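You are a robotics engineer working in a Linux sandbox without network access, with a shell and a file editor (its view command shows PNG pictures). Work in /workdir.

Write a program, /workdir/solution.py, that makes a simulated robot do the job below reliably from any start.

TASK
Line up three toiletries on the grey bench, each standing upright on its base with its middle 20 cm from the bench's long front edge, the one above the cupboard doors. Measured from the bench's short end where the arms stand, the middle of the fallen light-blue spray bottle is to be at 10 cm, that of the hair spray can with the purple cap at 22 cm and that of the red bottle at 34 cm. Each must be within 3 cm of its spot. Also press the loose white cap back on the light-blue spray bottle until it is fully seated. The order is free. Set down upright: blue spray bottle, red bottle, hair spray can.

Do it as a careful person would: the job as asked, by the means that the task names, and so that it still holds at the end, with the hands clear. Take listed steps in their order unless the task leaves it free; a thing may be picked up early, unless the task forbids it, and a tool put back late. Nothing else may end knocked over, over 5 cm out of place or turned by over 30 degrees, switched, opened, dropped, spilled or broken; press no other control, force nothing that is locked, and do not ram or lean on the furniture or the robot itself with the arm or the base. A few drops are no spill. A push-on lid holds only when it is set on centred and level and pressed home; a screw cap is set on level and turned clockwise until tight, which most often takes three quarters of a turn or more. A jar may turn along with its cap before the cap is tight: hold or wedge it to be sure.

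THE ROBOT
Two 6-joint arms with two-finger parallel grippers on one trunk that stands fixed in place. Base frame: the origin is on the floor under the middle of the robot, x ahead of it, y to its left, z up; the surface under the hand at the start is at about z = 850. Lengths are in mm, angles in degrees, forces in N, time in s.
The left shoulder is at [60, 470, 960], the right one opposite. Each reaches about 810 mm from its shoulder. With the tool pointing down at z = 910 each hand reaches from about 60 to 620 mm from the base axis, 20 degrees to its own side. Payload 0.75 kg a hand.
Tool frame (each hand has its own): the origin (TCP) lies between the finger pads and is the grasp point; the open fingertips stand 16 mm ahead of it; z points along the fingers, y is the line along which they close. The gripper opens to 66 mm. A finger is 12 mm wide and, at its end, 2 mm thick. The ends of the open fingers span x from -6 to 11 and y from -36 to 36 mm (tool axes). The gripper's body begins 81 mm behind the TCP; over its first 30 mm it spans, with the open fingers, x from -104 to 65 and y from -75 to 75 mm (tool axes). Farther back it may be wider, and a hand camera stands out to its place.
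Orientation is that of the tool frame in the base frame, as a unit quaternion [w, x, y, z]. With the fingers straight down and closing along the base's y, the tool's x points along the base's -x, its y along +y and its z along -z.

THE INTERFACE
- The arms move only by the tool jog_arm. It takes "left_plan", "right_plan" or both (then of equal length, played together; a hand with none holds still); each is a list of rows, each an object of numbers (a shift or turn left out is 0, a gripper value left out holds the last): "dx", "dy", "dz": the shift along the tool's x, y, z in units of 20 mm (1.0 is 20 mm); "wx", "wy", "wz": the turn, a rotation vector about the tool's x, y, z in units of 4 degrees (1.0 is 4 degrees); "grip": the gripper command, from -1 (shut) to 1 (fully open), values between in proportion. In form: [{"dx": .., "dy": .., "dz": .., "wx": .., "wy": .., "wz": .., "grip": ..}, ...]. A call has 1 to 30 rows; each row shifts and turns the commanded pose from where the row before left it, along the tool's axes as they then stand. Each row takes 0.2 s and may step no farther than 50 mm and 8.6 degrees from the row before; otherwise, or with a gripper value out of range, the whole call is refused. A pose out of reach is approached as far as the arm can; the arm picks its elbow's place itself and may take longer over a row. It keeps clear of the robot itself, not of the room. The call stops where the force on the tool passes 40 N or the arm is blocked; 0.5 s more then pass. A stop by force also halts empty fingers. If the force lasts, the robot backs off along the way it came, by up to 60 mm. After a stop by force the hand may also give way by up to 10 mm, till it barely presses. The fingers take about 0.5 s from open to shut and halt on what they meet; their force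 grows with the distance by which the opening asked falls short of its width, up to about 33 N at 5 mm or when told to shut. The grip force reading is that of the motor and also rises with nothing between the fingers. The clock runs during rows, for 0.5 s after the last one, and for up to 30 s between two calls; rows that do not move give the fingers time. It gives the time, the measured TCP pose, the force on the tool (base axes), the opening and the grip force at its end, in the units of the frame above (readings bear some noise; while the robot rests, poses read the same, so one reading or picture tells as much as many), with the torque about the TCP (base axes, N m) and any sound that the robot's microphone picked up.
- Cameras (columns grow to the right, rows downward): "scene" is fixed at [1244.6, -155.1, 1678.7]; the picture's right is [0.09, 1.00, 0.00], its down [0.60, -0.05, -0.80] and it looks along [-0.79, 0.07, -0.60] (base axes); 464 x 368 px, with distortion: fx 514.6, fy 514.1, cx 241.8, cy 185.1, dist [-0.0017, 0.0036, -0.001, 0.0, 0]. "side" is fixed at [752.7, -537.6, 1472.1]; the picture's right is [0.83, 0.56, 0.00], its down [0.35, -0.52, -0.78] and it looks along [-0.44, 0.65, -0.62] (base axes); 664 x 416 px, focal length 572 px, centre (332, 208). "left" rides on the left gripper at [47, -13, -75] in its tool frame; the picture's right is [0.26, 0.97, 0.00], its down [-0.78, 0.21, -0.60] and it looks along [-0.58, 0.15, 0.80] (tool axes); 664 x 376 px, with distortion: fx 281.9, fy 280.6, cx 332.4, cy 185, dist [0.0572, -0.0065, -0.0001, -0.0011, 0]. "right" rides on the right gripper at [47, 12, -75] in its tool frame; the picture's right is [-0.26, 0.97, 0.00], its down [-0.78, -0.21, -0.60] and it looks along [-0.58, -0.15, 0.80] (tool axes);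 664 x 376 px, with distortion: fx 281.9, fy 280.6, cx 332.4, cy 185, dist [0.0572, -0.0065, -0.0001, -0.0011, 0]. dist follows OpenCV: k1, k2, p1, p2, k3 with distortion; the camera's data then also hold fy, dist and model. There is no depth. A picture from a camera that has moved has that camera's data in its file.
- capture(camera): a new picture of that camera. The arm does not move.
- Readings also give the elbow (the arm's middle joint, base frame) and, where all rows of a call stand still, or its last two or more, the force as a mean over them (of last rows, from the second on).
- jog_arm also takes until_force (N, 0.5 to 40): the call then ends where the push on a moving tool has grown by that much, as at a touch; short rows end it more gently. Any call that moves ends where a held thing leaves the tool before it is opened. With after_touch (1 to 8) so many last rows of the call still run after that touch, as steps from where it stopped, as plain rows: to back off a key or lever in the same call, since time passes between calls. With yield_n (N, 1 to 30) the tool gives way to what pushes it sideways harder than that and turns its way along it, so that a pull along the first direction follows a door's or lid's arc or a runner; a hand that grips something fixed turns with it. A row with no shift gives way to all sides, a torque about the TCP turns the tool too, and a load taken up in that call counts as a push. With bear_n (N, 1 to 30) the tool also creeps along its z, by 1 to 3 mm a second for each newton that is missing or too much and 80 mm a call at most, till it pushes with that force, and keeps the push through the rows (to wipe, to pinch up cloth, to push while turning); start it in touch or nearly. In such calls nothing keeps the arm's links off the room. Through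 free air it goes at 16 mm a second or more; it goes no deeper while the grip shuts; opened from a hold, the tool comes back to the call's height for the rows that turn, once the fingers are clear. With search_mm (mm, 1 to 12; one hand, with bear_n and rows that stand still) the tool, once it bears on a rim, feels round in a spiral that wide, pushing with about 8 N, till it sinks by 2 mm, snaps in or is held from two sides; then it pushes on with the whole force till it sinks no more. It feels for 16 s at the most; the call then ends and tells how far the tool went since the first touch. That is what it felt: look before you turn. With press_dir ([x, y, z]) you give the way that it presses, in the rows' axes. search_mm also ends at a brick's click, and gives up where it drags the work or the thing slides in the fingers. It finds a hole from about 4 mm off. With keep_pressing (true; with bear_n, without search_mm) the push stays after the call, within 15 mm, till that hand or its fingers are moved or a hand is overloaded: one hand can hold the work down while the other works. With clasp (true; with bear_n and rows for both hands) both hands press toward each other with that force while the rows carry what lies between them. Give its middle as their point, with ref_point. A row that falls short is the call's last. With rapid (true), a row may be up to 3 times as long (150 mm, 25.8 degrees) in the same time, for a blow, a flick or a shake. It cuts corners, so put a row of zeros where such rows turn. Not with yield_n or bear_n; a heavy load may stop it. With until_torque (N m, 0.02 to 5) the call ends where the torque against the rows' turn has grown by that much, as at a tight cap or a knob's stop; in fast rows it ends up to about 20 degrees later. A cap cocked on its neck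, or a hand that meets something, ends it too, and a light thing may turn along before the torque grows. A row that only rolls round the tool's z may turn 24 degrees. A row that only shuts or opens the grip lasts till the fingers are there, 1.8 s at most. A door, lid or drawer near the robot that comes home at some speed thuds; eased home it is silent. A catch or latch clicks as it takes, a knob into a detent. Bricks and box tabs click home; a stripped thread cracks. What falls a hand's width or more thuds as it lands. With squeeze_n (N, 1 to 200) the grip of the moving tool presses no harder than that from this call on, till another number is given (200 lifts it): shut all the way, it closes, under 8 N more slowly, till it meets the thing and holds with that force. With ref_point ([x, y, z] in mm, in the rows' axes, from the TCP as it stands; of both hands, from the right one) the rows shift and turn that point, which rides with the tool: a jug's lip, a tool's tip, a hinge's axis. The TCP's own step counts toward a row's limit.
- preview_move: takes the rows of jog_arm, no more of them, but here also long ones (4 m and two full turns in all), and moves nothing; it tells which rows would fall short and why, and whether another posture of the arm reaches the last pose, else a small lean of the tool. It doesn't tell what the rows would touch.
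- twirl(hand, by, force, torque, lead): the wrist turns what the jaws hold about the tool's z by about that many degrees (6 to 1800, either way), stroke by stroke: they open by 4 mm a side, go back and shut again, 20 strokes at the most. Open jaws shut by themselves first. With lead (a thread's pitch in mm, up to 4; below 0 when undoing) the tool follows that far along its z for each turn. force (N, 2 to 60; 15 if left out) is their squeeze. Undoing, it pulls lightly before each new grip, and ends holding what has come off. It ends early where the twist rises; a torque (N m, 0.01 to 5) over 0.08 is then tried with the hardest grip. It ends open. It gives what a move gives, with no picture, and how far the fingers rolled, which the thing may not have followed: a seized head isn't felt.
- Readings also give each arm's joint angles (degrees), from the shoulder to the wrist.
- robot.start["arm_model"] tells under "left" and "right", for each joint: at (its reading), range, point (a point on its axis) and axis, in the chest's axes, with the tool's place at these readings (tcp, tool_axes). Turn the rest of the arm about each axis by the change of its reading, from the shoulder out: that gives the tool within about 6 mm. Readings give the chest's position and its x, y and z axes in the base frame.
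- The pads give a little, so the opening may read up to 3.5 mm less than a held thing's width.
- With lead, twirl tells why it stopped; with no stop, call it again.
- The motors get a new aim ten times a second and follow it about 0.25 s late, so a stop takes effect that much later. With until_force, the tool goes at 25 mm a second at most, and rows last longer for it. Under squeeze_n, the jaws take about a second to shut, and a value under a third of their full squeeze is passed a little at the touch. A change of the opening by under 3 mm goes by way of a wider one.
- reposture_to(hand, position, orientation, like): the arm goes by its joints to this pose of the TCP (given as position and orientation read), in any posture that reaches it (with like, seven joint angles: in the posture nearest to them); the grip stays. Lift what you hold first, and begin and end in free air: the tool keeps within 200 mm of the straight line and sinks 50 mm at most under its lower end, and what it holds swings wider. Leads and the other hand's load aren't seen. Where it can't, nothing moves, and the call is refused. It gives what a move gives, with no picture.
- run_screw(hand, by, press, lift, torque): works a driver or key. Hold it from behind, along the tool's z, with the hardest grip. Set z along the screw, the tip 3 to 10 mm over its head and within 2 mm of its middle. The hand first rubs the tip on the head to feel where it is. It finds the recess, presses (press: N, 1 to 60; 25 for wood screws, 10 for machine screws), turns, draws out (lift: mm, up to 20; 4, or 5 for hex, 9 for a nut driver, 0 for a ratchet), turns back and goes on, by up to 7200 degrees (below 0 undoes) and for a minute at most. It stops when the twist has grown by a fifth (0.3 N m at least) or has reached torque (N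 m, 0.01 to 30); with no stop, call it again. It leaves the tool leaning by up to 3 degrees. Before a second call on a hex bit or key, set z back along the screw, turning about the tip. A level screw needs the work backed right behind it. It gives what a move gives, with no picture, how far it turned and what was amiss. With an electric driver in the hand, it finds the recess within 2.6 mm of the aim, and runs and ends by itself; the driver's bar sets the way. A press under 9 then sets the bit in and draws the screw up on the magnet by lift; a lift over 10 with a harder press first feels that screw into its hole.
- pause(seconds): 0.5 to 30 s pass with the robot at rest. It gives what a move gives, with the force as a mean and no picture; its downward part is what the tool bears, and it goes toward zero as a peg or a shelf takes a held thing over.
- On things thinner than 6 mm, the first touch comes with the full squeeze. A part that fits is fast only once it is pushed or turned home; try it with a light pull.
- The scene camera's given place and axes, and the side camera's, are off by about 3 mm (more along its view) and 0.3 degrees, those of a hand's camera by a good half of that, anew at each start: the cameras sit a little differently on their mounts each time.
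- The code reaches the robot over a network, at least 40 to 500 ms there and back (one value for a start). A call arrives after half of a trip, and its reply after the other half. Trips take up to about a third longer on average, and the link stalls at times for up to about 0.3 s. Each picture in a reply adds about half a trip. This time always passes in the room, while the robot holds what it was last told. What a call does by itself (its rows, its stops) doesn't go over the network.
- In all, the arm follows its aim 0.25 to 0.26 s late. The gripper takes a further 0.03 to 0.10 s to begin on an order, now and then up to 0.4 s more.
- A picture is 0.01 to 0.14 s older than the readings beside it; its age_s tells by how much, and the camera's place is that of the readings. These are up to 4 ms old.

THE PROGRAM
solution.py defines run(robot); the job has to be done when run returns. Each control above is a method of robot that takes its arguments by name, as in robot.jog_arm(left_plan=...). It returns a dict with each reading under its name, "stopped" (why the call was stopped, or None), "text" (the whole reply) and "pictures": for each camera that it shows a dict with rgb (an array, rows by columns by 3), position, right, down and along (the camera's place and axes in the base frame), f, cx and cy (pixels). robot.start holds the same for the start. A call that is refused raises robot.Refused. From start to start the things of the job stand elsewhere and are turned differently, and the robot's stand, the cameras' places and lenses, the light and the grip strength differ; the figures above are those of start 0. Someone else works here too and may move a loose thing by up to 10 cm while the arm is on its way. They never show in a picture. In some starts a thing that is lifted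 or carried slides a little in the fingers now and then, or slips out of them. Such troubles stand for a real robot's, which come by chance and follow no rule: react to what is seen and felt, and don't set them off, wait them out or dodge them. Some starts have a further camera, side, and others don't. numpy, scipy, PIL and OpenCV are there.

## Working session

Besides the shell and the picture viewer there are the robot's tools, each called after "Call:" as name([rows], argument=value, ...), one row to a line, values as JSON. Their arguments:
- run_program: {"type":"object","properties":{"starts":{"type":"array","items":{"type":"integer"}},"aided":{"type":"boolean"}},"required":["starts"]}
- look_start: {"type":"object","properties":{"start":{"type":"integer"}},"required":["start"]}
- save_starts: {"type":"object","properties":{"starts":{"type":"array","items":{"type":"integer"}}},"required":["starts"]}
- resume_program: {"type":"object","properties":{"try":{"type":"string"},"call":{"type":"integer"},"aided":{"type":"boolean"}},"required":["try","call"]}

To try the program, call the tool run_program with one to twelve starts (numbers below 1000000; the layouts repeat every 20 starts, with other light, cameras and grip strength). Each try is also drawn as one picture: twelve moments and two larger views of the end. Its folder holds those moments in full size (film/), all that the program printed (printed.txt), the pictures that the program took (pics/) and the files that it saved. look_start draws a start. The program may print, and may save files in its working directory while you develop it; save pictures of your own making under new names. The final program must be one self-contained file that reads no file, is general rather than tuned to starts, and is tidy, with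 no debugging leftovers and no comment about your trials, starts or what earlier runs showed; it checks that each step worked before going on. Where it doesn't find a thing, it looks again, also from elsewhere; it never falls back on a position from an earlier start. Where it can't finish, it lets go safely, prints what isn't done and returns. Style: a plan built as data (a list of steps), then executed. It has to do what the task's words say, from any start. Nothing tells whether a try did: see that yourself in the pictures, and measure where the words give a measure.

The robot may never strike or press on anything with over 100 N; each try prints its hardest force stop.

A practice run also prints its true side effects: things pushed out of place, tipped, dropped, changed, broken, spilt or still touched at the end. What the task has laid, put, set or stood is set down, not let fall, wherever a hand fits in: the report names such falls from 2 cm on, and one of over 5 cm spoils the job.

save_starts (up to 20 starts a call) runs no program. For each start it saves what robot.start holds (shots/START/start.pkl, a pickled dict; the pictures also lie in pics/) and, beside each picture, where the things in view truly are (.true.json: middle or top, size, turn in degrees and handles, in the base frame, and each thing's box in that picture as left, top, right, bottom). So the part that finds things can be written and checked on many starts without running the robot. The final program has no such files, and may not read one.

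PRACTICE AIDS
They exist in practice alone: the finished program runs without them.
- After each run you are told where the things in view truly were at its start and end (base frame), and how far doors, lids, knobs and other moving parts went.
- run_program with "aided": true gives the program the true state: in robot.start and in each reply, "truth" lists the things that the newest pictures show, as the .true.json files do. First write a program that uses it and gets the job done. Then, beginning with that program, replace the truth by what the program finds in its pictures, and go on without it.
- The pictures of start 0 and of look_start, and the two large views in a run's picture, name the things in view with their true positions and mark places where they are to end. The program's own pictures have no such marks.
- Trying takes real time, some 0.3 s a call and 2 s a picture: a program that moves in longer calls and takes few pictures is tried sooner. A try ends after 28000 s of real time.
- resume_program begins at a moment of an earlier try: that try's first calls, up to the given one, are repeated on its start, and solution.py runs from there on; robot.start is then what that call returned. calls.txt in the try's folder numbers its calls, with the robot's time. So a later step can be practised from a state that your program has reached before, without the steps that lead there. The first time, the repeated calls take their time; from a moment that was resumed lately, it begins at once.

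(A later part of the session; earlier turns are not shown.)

```bash
cd /workdir; cat dev/p6_job.py
```

```text
# ---------------------------------------------------------------- the job

LOOKOUTS = [{"right": ((300, -228, 1160), 58, 84), "left": ((300, 222, 1150), -65, 84)},
            {"right": ((210, -122, 1160), 25, 72), "left": ((215, 180, 1150), -45, 86)},
            {"right": ((430, -300, 1160), 80, 78), "left": ((430, 260, 1150), -85, 78)}]
EASY_POSTURE = np.array([0.0, 0.0, 90.0, 0.0, 60.0, 0.0])
FOUND = 0.5
ROUNDS = 15


def clamped(in_hand):
    """How a thing sits once the fingers have shut on it: midway between them, its axis along the pads."""
    axis = in_hand[:3, 2]
    pivot = in_hand[:3, 3] - (in_hand[:3, 3] @ axis) * axis
    return shifted(turned(in_hand, turn_between(axis, unit(axis * (1, 0, 1))), pivot), (0.0, -pivot[1], 0.0))


class Job:
    """Keeps what is known about the bench, and carries out the steps of a plan."""

    def __init__(self, robot):
        self.robot = robot
        self.arms = {hand: Arm(robot, hand) for hand in ("right", "left")}
        self.fixed = [camera for camera in ("scene", "side") if camera in robot.start["pictures"]]
        self.camera_poses, self.parked = {}, {}
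        self.things, self.bench, self.planner = the_things(), None, None
        self.arm, self.transfer, self.picked_from = None, None, None
        self.warnings = Counter()

    def warn(self, message):
        """A setback that rests on partly hidden outlines; if it keeps coming up, the pictures mislead."""
        self.warnings[message] += 1
        if self.warnings[message] <= 2:
            raise Setback(message)

    # looking

    def view(self, camera):
        picture = self.robot.capture(camera=camera)["pictures"][camera]
        parts = [part for arm in self.arms.values()
                 for part in arm.kin.parts(arm.posture + arm.offsets, arm.tool, arm.opening)]
        arm = self.arms.get(camera)
        view = View(picture, parts, arm and arm.reading)
        if arm:
            view.expected, view.doubt = arm.tool @ inverse(arm.reading) @ view.given, arm.doubt
        elif camera in self.camera_poses:
            view.expected, view.doubt = self.camera_poses[camera], view.doubt / 10
        view.pose, view.camera = view.expected.copy(), camera
        return view

    def keep_cameras(self, views):
        for view in views:
            if view.camera in self.arms:
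                self.arms[view.camera].sighted(view.tool)
            else:
                self.camera_poses[view.camera] = view.pose.copy()

    def others(self, thing):
        return [other for other in self.things.values() if other is not thing and other.pose is not None]

    def steady_views(self):
        """Pictures of the cameras whose places are well known: the fixed ones and those of parked hands."""
        return [self.view(camera) for camera in self.fixed + [hand for hand in self.arms if self.parked.get(hand)]]

    def found_elsewhere(self, views, thing):
        """The new pose of a thing that doesn't show where it was, or None."""
        others = [other for other in self.others(thing) if other.resting]
        known = thing.pose is not None and thing.resting
        here = match(views, thing, others) if known else Match(None, 0.0, 0.0)
        if here.share > FOUND + 0.1:
            return None
        found = search(views, thing, others)
        if found.share < FOUND or found.evidence < here.evidence + 30.0 * known:
            return None
        return None if known and np.linalg.norm(thing.copy_at(found.pose).middle - thing.middle) < 10.0 else found.pose

    def glance(self):
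        """Update the things' places without moving, so that the arms can keep clear of them."""
        views = self.steady_views()
        for thing in self.things.values():
            pose = self.found_elsewhere(views, thing)
            if pose is not None:
                thing.pose, thing.resting = pose, True

    def survey(self):
        """Find all the things and the bench, from one lookout after another if need be. Gives the views."""
        for lookout in LOOKOUTS:
            for arm in self.arms.values():
                self.park(arm, lookout)
            fixed, moving = ([self.view(camera) for camera in cameras] for cameras in (self.fixed, self.arms))
            missing = self.find_things(fixed, moving)
            if not missing:
                return fixed + moving
        raise Setback("can't find the " + " and the ".join(missing))

    def find_things(self, fixed, moving):
        found = []
        for views in (fixed, fixed + moving):
            for thing in self.things.values():
                others = [other for other in found if other is not thing]
                if thing in found and thing.upright and match(views, thing, others).share > FOUND + 0.1:
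                    continue
                best, found = search(views, thing, others), others
                if best.share > FOUND:
                    thing.pose, thing.resting = best.pose, True
                    found.append(thing)
            if views is fixed and found:
                fit(fixed, found)
                for view in moving:
                    follow_in_hand_view(view, [thing.copy_at(thing.pose.copy()) for thing in found])
            if found:
                fit(fixed + moving, found)
        missing = [thing.name for thing in self.things.values() if thing not in found]
        if len(found) >= 3:
            self.keep_cameras(fixed + moving)
            self.bench = self.bench or find_bench(fixed + moving, found)
        if self.bench is None:
            return missing + ["bench's edges"]
        self.bench.find_clutter(fixed + moving, found)
        self.planner = Planner(self.arms, self.bench)
        return missing

    def check_undisturbed(self):
        views = self.steady_views()
        for thing in self.things.values():
            if thing.resting and self.found_elsewhere(views, thing) is not None:
                self.warn(f"the {thing.name} has been moved")

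    def sight(self, arm, thing, view=None):
        """Find out with the hand's camera where the hand truly is. Tells whether the thing showed."""
        view = view or self.view(arm.hand)
        trial = thing.copy_at(thing.pose.copy())
        others = [other.copy_at(other.pose.copy()) for other in self.others(thing) if other.resting]
        in_front = [arm.held] * bool(arm.held)
        follow_in_hand_view(view, [trial] + others, in_front)
        share, length = support(view, trial, others + in_front)
        if share < (0.2 if arm.held else 0.4) or length < 60:
            return False
        thing.pose = trial.pose
        arm.sighted(view.tool)
        return True

    def sight_held(self, arm, view=None):
        """Find out where the held thing is: the cap with the hand's own camera, a bottle with all the others."""
        trial = arm.held.copy_at(arm.held.pose.copy())
        if trial.shape is CAP:
            best = follow_held([view or self.view(arm.hand)], trial, [], np.array([5, 5, 8, 5, 5, 5.0]), 8.0)
        else:
            best = follow_held(self.steady_views(), trial, self.others(arm.held), np.array([5, 5, 7, 8, 8, 8.0]), 14.0)
        if best.share > 0.35:
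            arm.in_hand, arm.held.pose = inverse(arm.tool) @ best.pose, best.pose

    def sight_cap_on_bottle(self, arm):
        """Sight the held cap and the bottle under it in one picture. Tells whether the bottle showed."""
        view = self.view(arm.hand)
        self.sight_held(arm, view)
        showed = self.sight(arm, self.things["spray"], view)
        arm.held.pose = arm.tool @ arm.in_hand
        return showed

    # moving

    def obstacles(self, arm):
        things = [thing for thing in self.things.values() if thing.pose is not None and thing is not arm.held]
        return things + [other for other in self.arms.values() if other is not arm] + [self.bench] * bool(self.bench)

    def park(self, arm, lookout):
        if self.parked.get(arm.hand) is not lookout:
            position, yaw, pitch = lookout[arm.hand]
            self.parked[arm.hand] = None
            arm.travel(make_pose(aim(yaw, pitch), position), self.obstacles(arm), like=EASY_POSTURE, step=40.0)
            self.parked[arm.hand] = lookout

    def holding_upright(self, arm, base, near=None):
        """The tool pose, near the given or the planned one, that holds the thing upright with its base at this point."""
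        pose = (self.transfer.target @ self.transfer.grasp if near is None else near) @ arm.in_hand
        return make_pose(turn_between(pose[:3, 2], UP) @ pose[:3, :3], base) @ inverse(arm.in_hand)

    def let_go(self, arm):
        thing, arm.held = arm.held, None
        thing.resting = True
        arm.ease_off()
        arm.open_to(arm.opening + 6, rows=3)
        arm.open_to(FULL_OPENING)
        arm.slide(backed_off(arm.tool), within=15.0, step=12.0)

    def lay(self, arm):
        """Lower the held thing as it is till something bears it, and let go."""
        for _ in range(4):
            height = arm.reading[2, 3]
            arm.press(3.0, rows=20)
            if height - arm.reading[2, 3] < 45.0:
                break
        self.let_go(arm)

    def stand(self, arm, spot):
        """From just over the spot: make the held thing plumb, lower it till the bench bears it, and let go."""
        thing = arm.held
        for _ in range(3):
            self.sight_held(arm)
            tilt, height = angle_between(thing.axis, UP), thing.at(0.0)[2] - BENCH_Z
            arm.slide(self.holding_upright(arm, spot + np.clip(height, 3.0, 14.0) * UP, arm.tool), within=2.5)
            if tilt < 3.0:
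                break
        arm.press(3.0, rows=10)
        thing.pose = thing.standing(*thing.pose[:2, 3], heading(thing.pose[:3, 0]))
        self.let_go(arm)

    def seat_cap(self, arm):
        """Lower the cap over the neck and press. Tells whether it went home."""
        cap, bottle = arm.held, self.things["spray"]
        if not self.sight_cap_on_bottle(arm):
            raise Setback(f"the {bottle.name} isn't where it was")
        for height, within in ((CAP_HOVER - 4, 2.0), (28.0, 1.2), (25.0, 1.2)):
            arm.slide(self.holding_upright(arm, bottle.at(CAP_SEAT + height)), within, step=4.0)
            self.sight_cap_on_bottle(arm)
        for force in (4.0, 12.0, 20.0, 27.0):
            snapped = "snap" in str(arm.press(force, rows=12).get("heard"))
            self.sight_cap_on_bottle(arm)
            if snapped or cap.at(0.0)[2] > bottle.at(CAP_SEAT)[2] + 15.0:
                break
        return snapped

    def bottle_comes_along(self, arm):
        """Lift the cap a little. Tells whether the bottle hangs from it."""
        bottle = self.things["spray"]
        arm.ease_off()
        from_hand = inverse(arm.tool) @ bottle.pose
        arm.slide(shifted(arm.tool, 15.0 * UP), within=5.0)
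        view = self.view(arm.hand)
        hanging, standing = (support(view, bottle.copy_at(pose), [arm.held])[0]
                             for pose in (arm.tool @ from_hand, bottle.pose))
        return hanging > max(standing, 0.3)

    def carry(self, arm, pose, posture):
        """Bring the held thing over this pose on the bench and set it down."""
        tool, standing = pose @ self.transfer.grasp, pose[2, 2] > 0.9
        if standing:
            tool = self.holding_upright(arm, pose[:3, 3], tool)
        arm.travel(shifted(tool, LIFT * UP), self.obstacles(arm), like=posture, step=22.0)
        if standing:
            self.stand(arm, pose[:3, 3])
        else:
            self.lay(arm)

    # steps

    def pick(self, move):
        thing = self.things[move.thing]
        self.transfer = self.planner.transfer(self.things, move)
        if self.transfer is None:
            raise Setback(f"no grasp on the {thing.name}")
        arm = self.arm = self.arms[self.transfer.hand]
        grasp = self.transfer.grasp
        self.parked[arm.hand] = None
        arm.travel(backed_off(thing.pose @ grasp, BACK_OFF + 8), self.obstacles(arm), like=self.transfer.posture)
        self.check_undisturbed()
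        for distance, within in ((BACK_OFF - 14, 3.0), (0.0, 2.0)):
            if not self.sight(arm, thing):
                raise Setback(f"the {thing.name} isn't where it was")
            arm.slide(backed_off(thing.pose @ grasp, distance), within)
        if self.sight(arm, thing):
            arm.slide(thing.pose @ grasp, within=3.0)
        arm.open_to(0.0, rows=2)
        self.picked_from = thing.pose
        arm.held, arm.in_hand, thing.resting = thing, clamped(inverse(arm.tool) @ thing.pose), False
        arm.check_grip()
        arm.slide(shifted(arm.tool, LIFT * UP), within=6.0)
        self.sight_held(arm)
        if thing.upright and arm.grip_height > grasp[2, 3] + 14.0:
            self.warn(f"the {thing.name} has slid in the fingers")

    def set_down(self, move):
        self.carry(self.arm, self.transfer.target, self.transfer.end_posture)

    def check_place(self, move):
        self.survey()
        thing = self.things[move.thing]
        if thing.upright == move.lying or np.linalg.norm((thing.middle - move.spot)[:2]) > CLOSE_ENOUGH:
            raise Setback(f"the {thing.name} isn't where it should be")

    def press_on(self, move):
        arm, bottle = self.arm, self.things["spray"]
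        arm.travel(self.holding_upright(arm, bottle.at(CAP_SEAT + CAP_HOVER + 6)), self.obstacles(arm),
                   like=self.transfer.end_posture, step=22.0)
        self.check_undisturbed()
        for _ in range(3):
            if self.seat_cap(arm) or self.bottle_comes_along(arm):
                arm.press(3.0, rows=10)
                self.let_go(arm)
                bottle.shape = CAPPED
                del self.things["cap"]
                return
            arm.slide(shifted(arm.tool, (bottle.at(CAP_SEAT + CAP_HOVER) - arm.held.at(0.0)) * UP), within=6.0)
        raise Setback("the cap doesn't snap on")

    def check_cap(self, move):
        views, bottle = self.survey(), self.things["spray"]
        bare = bottle.copy_at(bottle.pose)
        bare.shape = SPRAY
        if match(views, bare, self.others(bottle)).share > match(views, bottle, self.others(bottle)).share:
            bottle.shape, self.things["cap"] = SPRAY, the_things()["cap"]
            raise Setback("the cap hasn't stayed on the bottle")

    # after a setback

    def put_back(self, arm):
        """Set the held thing down: where it is if that is just over free bench, else where it came from."""
        thing = arm.held
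        below = np.append(thing.pose[:2, 3], BENCH_Z)
        end, front, height = self.bench.measure(thing.at(0.0))
        room = min(other.distance(below + 20.0 * UP[None])[0] for other in self.others(thing)) - thing.shape.radius
        try:
            if thing.upright and height < 2 * LIFT and min(end, front) > 25.0 and room > 8.0:
                self.stand(arm, below)
            else:
                self.carry(arm, self.picked_from, self.transfer.posture)
        finally:
            if arm.held:
                self.lay(arm)

    def clear_hands(self):
        """Leave both hands empty, open and drawn back from whatever they were at."""
        arm = self.arm
        if arm and arm.held:
            self.put_back(arm)
        elif arm and not self.parked.get(arm.hand):
            self.arm = None
            arm.open_to(FULL_OPENING)
            arm.slide(backed_off(arm.tool, 40.0), within=15.0, step=12.0)
        self.arm = None
        self.glance()

    def left_to_do(self):
        return [thing.name for key, thing in self.things.items()
                if not (self.planner and thing.resting and thing.pose is not None and self.planner.in_place(key, thing))]


def run(robot):
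    """Look, plan and carry the plan out; after a setback, empty the hands and begin again."""
    job = Job(robot)
    for rounds_left in reversed(range(ROUNDS)):
        try:
            job.clear_hands()
            job.survey()
            plan = job.planner.plan(job.things) if rounds_left > 1 else []
            for step in plan:
                getattr(job, step.action)(step.move)
            if not plan or not job.left_to_do():
                break
        except (Setback, robot.Refused) as setback:
            print("Setback:", setback)
    print("Not done: " + ", ".join(job.left_to_do()) if job.left_to_do() else "Done.")
```

```bash
cd /workdir; cat dev/p1_geom.py dev/p2_shapes.py
```

```text
"""Line up three toiletries on the bench and press the cap back on the spray bottle.

Things are found by fitting outline models to the pictures. Grasps and paths are chosen
against a collision model, and every grasp is aimed with the hand's own camera.
Lengths are in mm, angles in degrees, poses are 4 x 4 matrices in the base frame.
"""
import math
from collections import Counter, namedtuple

import cv2
import numpy as np
from scipy.sparse.csgraph import dijkstra
from scipy.spatial import ConvexHull
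from scipy.spatial.transform import Rotation

BENCH_Z = 850.0
UP = np.array([0.0, 0.0, 1.0])


# ---------------------------------------------------------------- geometry

def unit(v):
    return v / np.maximum(np.linalg.norm(v, axis=-1, keepdims=True), 1e-9)


def wrap(angle):
    return (angle + 180.0) % 360.0 - 180.0


def ramp(x, zero, one):
    return np.clip((x - zero) / (one - zero), 0.0, 1.0)


def rotation(vector):
    return Rotation.from_rotvec(np.radians(vector)).as_matrix()


def rotation_vector(matrix):
    return np.degrees(Rotation.from_matrix(matrix).as_rotvec())


def about_y(angle):
    c, s = math.cos(math.radians(angle)), math.sin(math.radians(angle))
    return np.array([[c, 0.0, s], [0.0, 1.0, 0.0], [-s, 0.0, c]])


def about_z(angle):
    c, s = math.cos(math.radians(angle)), math.sin(math.radians(angle))
    return np.array([[c, -s, 0.0], [s, c, 0.0], [0.0, 0.0, 1.0]])


def turn_between(a, b):
    """The shortest rotation that takes the unit vector a to the unit vector b."""
    axis = np.cross(a, b)
    return rotation(unit(axis) * math.degrees(math.atan2(np.linalg.norm(axis), a @ b)))


def angle_between(a, b):
    return math.degrees(math.acos(np.clip(a @ b, -1.0, 1.0)))


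def heading(v):
    return math.degrees(math.atan2(v[1], v[0]))


def make_pose(matrix, position):
    pose = np.eye(4)
    pose[:3, :3], pose[:3, 3] = matrix, position
    return pose


def inverse(pose):
    return make_pose(pose[:3, :3].T, -pose[:3, :3].T @ pose[:3, 3])


def apply(pose, points):
    return np.asarray(points, float) @ pose[:3, :3].T + pose[:3, 3]


def shifted(pose, shift):
    return make_pose(pose[:3, :3], pose[:3, 3] + shift)


def turned(pose, matrix, pivot):
    return make_pose(matrix @ pose[:3, :3], pivot + matrix @ (pose[:3, 3] - pivot))


def difference(a, b):
    """The turn and the shift (base axes) that lead from pose b to pose a."""
    return np.r_[rotation_vector(a[:3, :3] @ b[:3, :3].T), a[:3, 3] - b[:3, 3]]


def displaced(pose, change):
    return make_pose(rotation(change[:3]) @ pose[:3, :3], pose[:3, 3] + change[3:])


def gap(a, b):
    """Distance and angle from one pose to another."""
    cosine = (np.sum(a[:3, :3] * b[:3, :3]) - 1.0) / 2.0
    return np.linalg.norm(a[:3, 3] - b[:3, 3]), math.degrees(math.acos(np.clip(cosine, -1.0, 1.0)))


def straight_line(a, b, step_mm, step_deg):
    """Poses from a (left out) to b."""
    distance, angle = gap(a, b)
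    count = max(1, math.ceil(max(distance / step_mm, angle / step_deg)))
    turn = rotation_vector(a[:3, :3].T @ b[:3, :3])
    return [make_pose(a[:3, :3] @ rotation(t * turn), (1 - t) * a[:3, 3] + t * b[:3, 3])
            for t in np.arange(1, count + 1) / count]


def aim(yaw, pitch):
    """Tool axes: fingers toward yaw, pitched down by pitch, closing level, camera underneath."""
    return about_z(yaw) @ about_y(90.0 + pitch)


# ---------------------------------------------------------------- the robot's body

class Hull:
    """A convex part, kept as its planes and as points along its edges."""

    def __init__(self, near, far, spacing=18.0):
        """near and far are rectangles (x0, x1, y0, y1, z)."""
        rings = [np.array([(x0, y0, z), (x1, y0, z), (x1, y1, z), (x0, y1, z)], float)
                 for x0, x1, y0, y1, z in (near, far)]
        self.planes = ConvexHull(np.vstack(rings)).equations
        edges = list(zip(*rings)) + [(r[i], r[i - 1]) for r in rings for i in range(4)]
        points = [np.linspace(a, b, 2 + int(np.linalg.norm(a - b) / spacing)) for a, b in edges]
        self.points = np.unique(np.vstack(points).round(2), axis=0)

    def hides(self, eye, points, margin):
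        """Which of the rays from the eye to the points (own axes) pass through the part."""
        start = self.planes[:, :3] @ eye + self.planes[:, 3] - margin
        slope = (points - eye) @ self.planes[:, :3].T
        with np.errstate(divide="ignore", invalid="ignore"):
            crossing = -start / slope
        enter = np.where(slope < 0, crossing, 0.0).max(axis=1)
        leave = np.where(slope >= 0, crossing, 1.0).min(axis=1)
        return (np.maximum(enter, 0.0) < np.minimum(leave, 1.0))


def box(x0, x1, y0, y1, z0, z1, spacing=18.0):
    return Hull((x0, x1, y0, y1, z0), (x0, x1, y0, y1, z1), spacing)


FULL_OPENING = 66.0
FINGER = [Hull((-6, 7, 0, 2, 16), (-23, 34, 0, 25, -52), 12.0), box(-23, 30, 0, 25, -81, -52)]
HAND = [box(-24, 24, -78, 78, -107, -81), box(-32, 24, -24, 24, -150, -107),
        box(-105, -32, -23, 23, -143, -99), box(-42, 30, -34, 34, -228, -150)]
HAND_CAMERA = box(24, 65, -22, 22, -94, -72)
FOREARM = box(-26, 26, -34, 34, -20, 300, 30.0)
UPPER_ARM = box(-25, 70, -34, 34, 60, 325, 40.0)
LINK_POINTS = np.vstack([part.points for part in HAND + [HAND_CAMERA]])
FINGER_POINTS = np.vstack([part.points for part in FINGER])


class Kinematics:
    """Closed-form model of one six-joint arm with a spherical wrist."""

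    ELBOW = np.array([60.0, 0.0, 300.0])
    FOREARM = 300.0
    TOOL = 200.0
    MOVING = [0, 1, 3, 4, 5, 6]
    LEAN_BACK = 14.0

    def __init__(self, model, chest):
        self.shoulder = np.array(chest) + model["point"][1]
        self.sign = math.copysign(1.0, model["axis"][0][2])
        self.limits = np.array(model["range"], float)[self.MOVING]
        self.limits[1, 0] = -self.LEAN_BACK  # a wall may stand close behind the elbow

    def frames(self, q):
        """Poses of the upper arm, the forearm and the tool."""
        upper = about_z(self.sign * q[0]) @ about_y(q[1])
        fore = upper @ about_y(q[2]) @ about_z(self.sign * q[3])
        tool = fore @ about_y(q[4]) @ about_z(self.sign * q[5])
        elbow = self.shoulder + upper @ self.ELBOW
        tcp = elbow + self.FOREARM * fore[:, 2] + self.TOOL * tool[:, 2]
        return make_pose(upper, self.shoulder), make_pose(fore, elbow), make_pose(tool, tcp)

    def tool(self, q):
        return self.frames(q)[2]

    def jacobian(self, q):
        tool = self.tool(q)
        return np.column_stack([difference(self.tool(q + 0.1 * joint), tool) / 0.1 for joint in np.eye(6)])

    def spare_reach(self, pose):
        wrist = pose[:3, 3] - self.TOOL * pose[:3, 2] - self.shoulder
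        return np.linalg.norm(self.ELBOW) + self.FOREARM - np.linalg.norm(wrist)

    def postures(self, pose, margin=3.0):
        """The joint angles that give this tool pose: none, one or two sets."""
        wrist = pose[:3, 3] - self.TOOL * pose[:3, 2] - self.shoulder
        a, b, d = np.linalg.norm(self.ELBOW), self.FOREARM, np.linalg.norm(wrist)
        if not 100.0 < d < a + b - 0.5:
            return []
        offset = math.degrees(math.atan2(self.ELBOW[0], self.ELBOW[2]))
        waist = heading(wrist)
        lean = angle_between(wrist / d, UP) - math.degrees(math.acos((a * a + d * d - b * b) / (2 * a * d)))
        bend = 180.0 - math.degrees(math.acos((a * a + b * b - d * d) / (2 * a * b)))
        m = (about_z(waist) @ about_y(lean + bend)).T @ pose[:3, :3]
        roll, pitch, spin = heading(m[:, 2]), angle_between(m[:, 2], UP), heading((-m[2, 0], m[2, 1]))
        found = [np.array([self.sign * waist, lean - offset, bend + offset, wrap(self.sign * roll + flip),
                           -pitch if flip else pitch, wrap(self.sign * spin + flip)]) for flip in (0, 180)]
        return [q for q in found
                if np.all(q > self.limits[:, 0] + margin) and np.all(q < self.limits[:, 1] - margin)]

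    def nearest_posture(self, pose, q, margin=3.0):
        return min(self.postures(pose, margin), key=lambda other: np.abs(other - q).sum(), default=None)

    def parts(self, q, tool, opening):
        """(pose, hull) of each convex part; the hand camera is left out."""
        upper, fore, _ = self.frames(q)
        sides = [tool @ make_pose(np.diag([1.0, s, 1.0]), (0.0, s * opening / 2, 0.0)) for s in (1, -1)]
        return ([(upper, UPPER_ARM), (fore, FOREARM)] + [(tool, part) for part in HAND]
                + [(side, part) for side in sides for part in FINGER])

    def points(self, q, opening):
        """Points on the arm's surface: those of the links, and those of the fingers."""
        upper, fore, tool = self.frames(q)
        finger = FINGER_POINTS + (0.0, opening / 2, 0.0)
        links = [apply(upper, UPPER_ARM.points), apply(fore, FOREARM.points), apply(tool, LINK_POINTS)]
        return np.vstack(links), apply(tool, np.vstack([finger, finger * (1, -1, 1)]))


# ---------------------------------------------------------------- the things

class Shape:
    """A stack of rounded sections along z, with the colour of each band between them."""

    SIDES = 40

    def __init__(self, sections, power=2.0, creases=()):
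        """sections: (z, half width, half depth, colour up to the next section)."""
        z, a, b, _ = zip(*sections)
        self.levels, self.wide, self.deep, self.power = np.array(z), np.array(a), np.array(b), power
        self.height, self.radius, self.thin = z[-1], max(a), max(b)
        self.round = power == 2.0
        rings, self.bands = [(0.0, 0.01, 0.01)], [sections[0][3]]
        for low, high in zip(sections, sections[1:]):
            count = math.ceil((high[0] - low[0]) / 6.0)
            rings += list(np.linspace(low[:3], high[:3], count, endpoint=False))
            self.bands += [low[3]] * count
        rings = np.array(rings + [sections[-1][:3], (z[-1], 0.01, 0.01)])
        self.bands = np.array(self.bands + [sections[-1][3]])
        around = np.linspace(0, 2 * np.pi, self.SIDES, endpoint=False)
        c, s = np.cos(around), np.sin(around)
        scale = (np.abs(c) ** power + np.abs(s) ** power) ** (-1 / power)
        grid = np.stack([np.outer(rings[:, 1], c * scale), np.outer(rings[:, 2], s * scale),
                         np.outer(rings[:, 0], np.ones(self.SIDES))], axis=-1)
        following = np.roll(grid, -1, axis=1)
        self.hull = grid[np.r_[1:len(grid) - 2:3, -2], ::4].reshape(-1, 3)
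        self.centres = ((grid[:-1] + grid[1:] + following[:-1] + following[1:]) / 4).reshape(-1, 3)
        self.normals = unit(np.cross(following[:-1] - grid[1:], following[1:] - grid[:-1])).reshape(-1, 3)
        face = np.arange(len(self.centres)).reshape(-1, self.SIDES)
        self.colours = np.repeat(self.bands, self.SIDES)
        self.starts = np.vstack([grid[1:-2].reshape(-1, 3), grid[1:-1].reshape(-1, 3)])
        self.ends = np.vstack([grid[2:-1].reshape(-1, 3), following[1:-1].reshape(-1, 3)])
        self.faces = np.array([np.concatenate([face[1:-1].ravel(), face[:-1].ravel()]),
                               np.concatenate([np.roll(face, 1, axis=1)[1:-1].ravel(), face[1:].ravel()])])
        self.marked = np.isin(self.starts[:, 2], creases) & (self.starts[:, 2] == self.ends[:, 2])

    def outline(self, eye):
        """The edges that show from the eye: starts, ends, a point on the face each bounds, its colour."""
        facing = np.sum(self.normals * (eye - self.centres), axis=1) > 0
        first, second = facing[self.faces]
        shown = (first != second) | (self.marked & first & second)
        stronger = np.isin(self.colours[self.faces[0]], ("blue", "purple"))
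        face = np.where(first & (stronger | ~second), self.faces[0], self.faces[1])[shown]
        inner = self.centres[face] - np.where((first != second)[shown, None], self.normals[face], 0.0)
        return self.starts[shown], self.ends[shown], inner, self.colours[face]

    def contains(self, points, margin):
        z = points[..., 2]
        a = np.interp(z, self.levels, self.wide) + margin
        b = np.interp(z, self.levels, self.deep) + margin
        inside = np.abs(points[..., 0] / a) ** self.power + np.abs(points[..., 1] / b) ** self.power < 1
        return inside & (z > -margin) & (z < self.height + margin)

    def distance(self, points):
        """About how far the points (own axes) lie outside."""
        z = points[:, 2]
        flat = self.radius - self.thin
        side = np.hypot(np.maximum(np.abs(points[:, 0]) - flat, 0.0), points[:, 1]) - self.thin
        end = np.maximum(-z, z - self.height)
        return np.hypot(np.maximum(side, 0.0), np.maximum(end, 0.0)) + np.minimum(np.maximum(side, end), 0.0)


def turned_shape(sections, creases=()):
    return Shape([(z, r, r, colour) for z, r, colour in sections], creases=creases)


SPRAY = turned_shape([(0, 20.0, "white"), (2.5, 22.5, "white"), (7, 22.6, "blue"), (132.3, 22.6, "white"),
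                      (136.6, 20.5, "white"), (141.6, 14.0, "white"), (142, 12.2, "white"), (161, 12.2, "white"),
                      (161.8, 11.3, "none"), (162, 3.0, "none"), (166.8, 3.0, "none"), (167, 7.6, "white"),
                      (181, 7.6, "white")], creases=(7, 132.3))
CAP = turned_shape([(0, 16.3, "white"), (49, 16.4, "bright")], creases=(49,))
CAP_SEAT = 142.5
CAPPED = turned_shape([(0, 20.0, "white"), (2.5, 22.5, "white"), (7, 22.6, "blue"), (132.3, 22.6, "white"),
                       (136.6, 20.5, "white"), (CAP_SEAT, 16.3, "white"), (CAP_SEAT + 49, 16.4, "bright")],
                      creases=(7, 132.3))
CAN = turned_shape([(0, 22.0, "none"), (3, 23.0, "purple"), (12, 23.2, "print"), (108, 23.2, "purple"),
                    (118, 23.2, "none"), (123, 23.4, "purple"), (160, 23.2, "purple"),
                    (163.7, 21.8, "purple"), (165.2, 18.5, "purple")], creases=(123,))
RED = Shape([(0, 22.5, 11.5, "red"), (3, 24.7, 13.8, "red"), (10, 25.7, 15.0, "red"), (30, 26.8, 15.7, "red"),
             (60, 28.5, 16.3, "red"), (100, 30.7, 16.9, "red"), (124, 30.8, 17.2, "red"), (137, 28.8, 16.9, "red"),
             (150, 24.5, 15.7, "red"), (160, 23.8, 15.3, "red"), (172, 23.5, 15.2, "red"),
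             (176, 21.3, 13.4, "gloss")], power=2.9, creases=(176,))


class Thing:
    """What is believed about one thing. Its pose has the origin at its base and z along its axis."""

    def __init__(self, name, shape, colour, band):
        self.name, self.shape, self.colour, self.band = name, shape, colour, band
        self.pose = None
        self.resting = True

    @property
    def axis(self):
        return self.pose[:3, 2]

    @property
    def upright(self):
        return self.axis[2] > 0.9

    @property
    def middle(self):
        return self.at(self.shape.height / 2)

    @property
    def spine(self):
        return self.at(np.linspace(10.0, self.shape.height, 8)[:, None])

    def at(self, height):
        return self.pose[:3, 3] + height * self.axis

    def standing(self, x, y, yaw=0.0):
        return make_pose(about_z(yaw), (x, y, BENCH_Z))

    def lying(self, x, y, yaw):
        """Flat on the bench, with its middle over x, y and its top toward yaw."""
        axes = about_z(yaw) @ about_y(90.0) @ about_z(90.0)
        return make_pose(axes, np.array([x, y, BENCH_Z + self.shape.thin]) - self.shape.height / 2 * axes[:, 2])

    def copy_at(self, pose):
        other = Thing(self.name, self.shape, self.colour, self.band)
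        other.pose, other.resting = pose, self.resting
        return other

    def distance(self, points):
        return self.shape.distance(apply(inverse(self.pose), points))

    def hides(self, eye, points, margin):
        local = inverse(self.pose)
        eye, points = apply(local, eye), apply(local, points)
        rays = unit(eye - points)
        nearest = np.sum(((0, 0, self.shape.height / 2) - points) * rays, axis=1)
        steps = nearest[:, None] + np.linspace(-0.55, 0.55, 45) * self.shape.height
        between = (steps > 2.0) & (steps < np.linalg.norm(eye - points, axis=1)[:, None])
        probes = points[:, None] + steps[..., None] * rays[:, None]
        return (self.shape.contains(probes, margin) & between).any(axis=1)


def the_things():
    return {"red": Thing("red bottle", RED, "red", (10, 165)),
            "can": Thing("hair spray can", CAN, "purple", (127, 160)),
            "spray": Thing("blue spray bottle", SPRAY, "blue", (12, 128)),
            "cap": Thing("white cap", CAP, "bright", (8, 41))}
```

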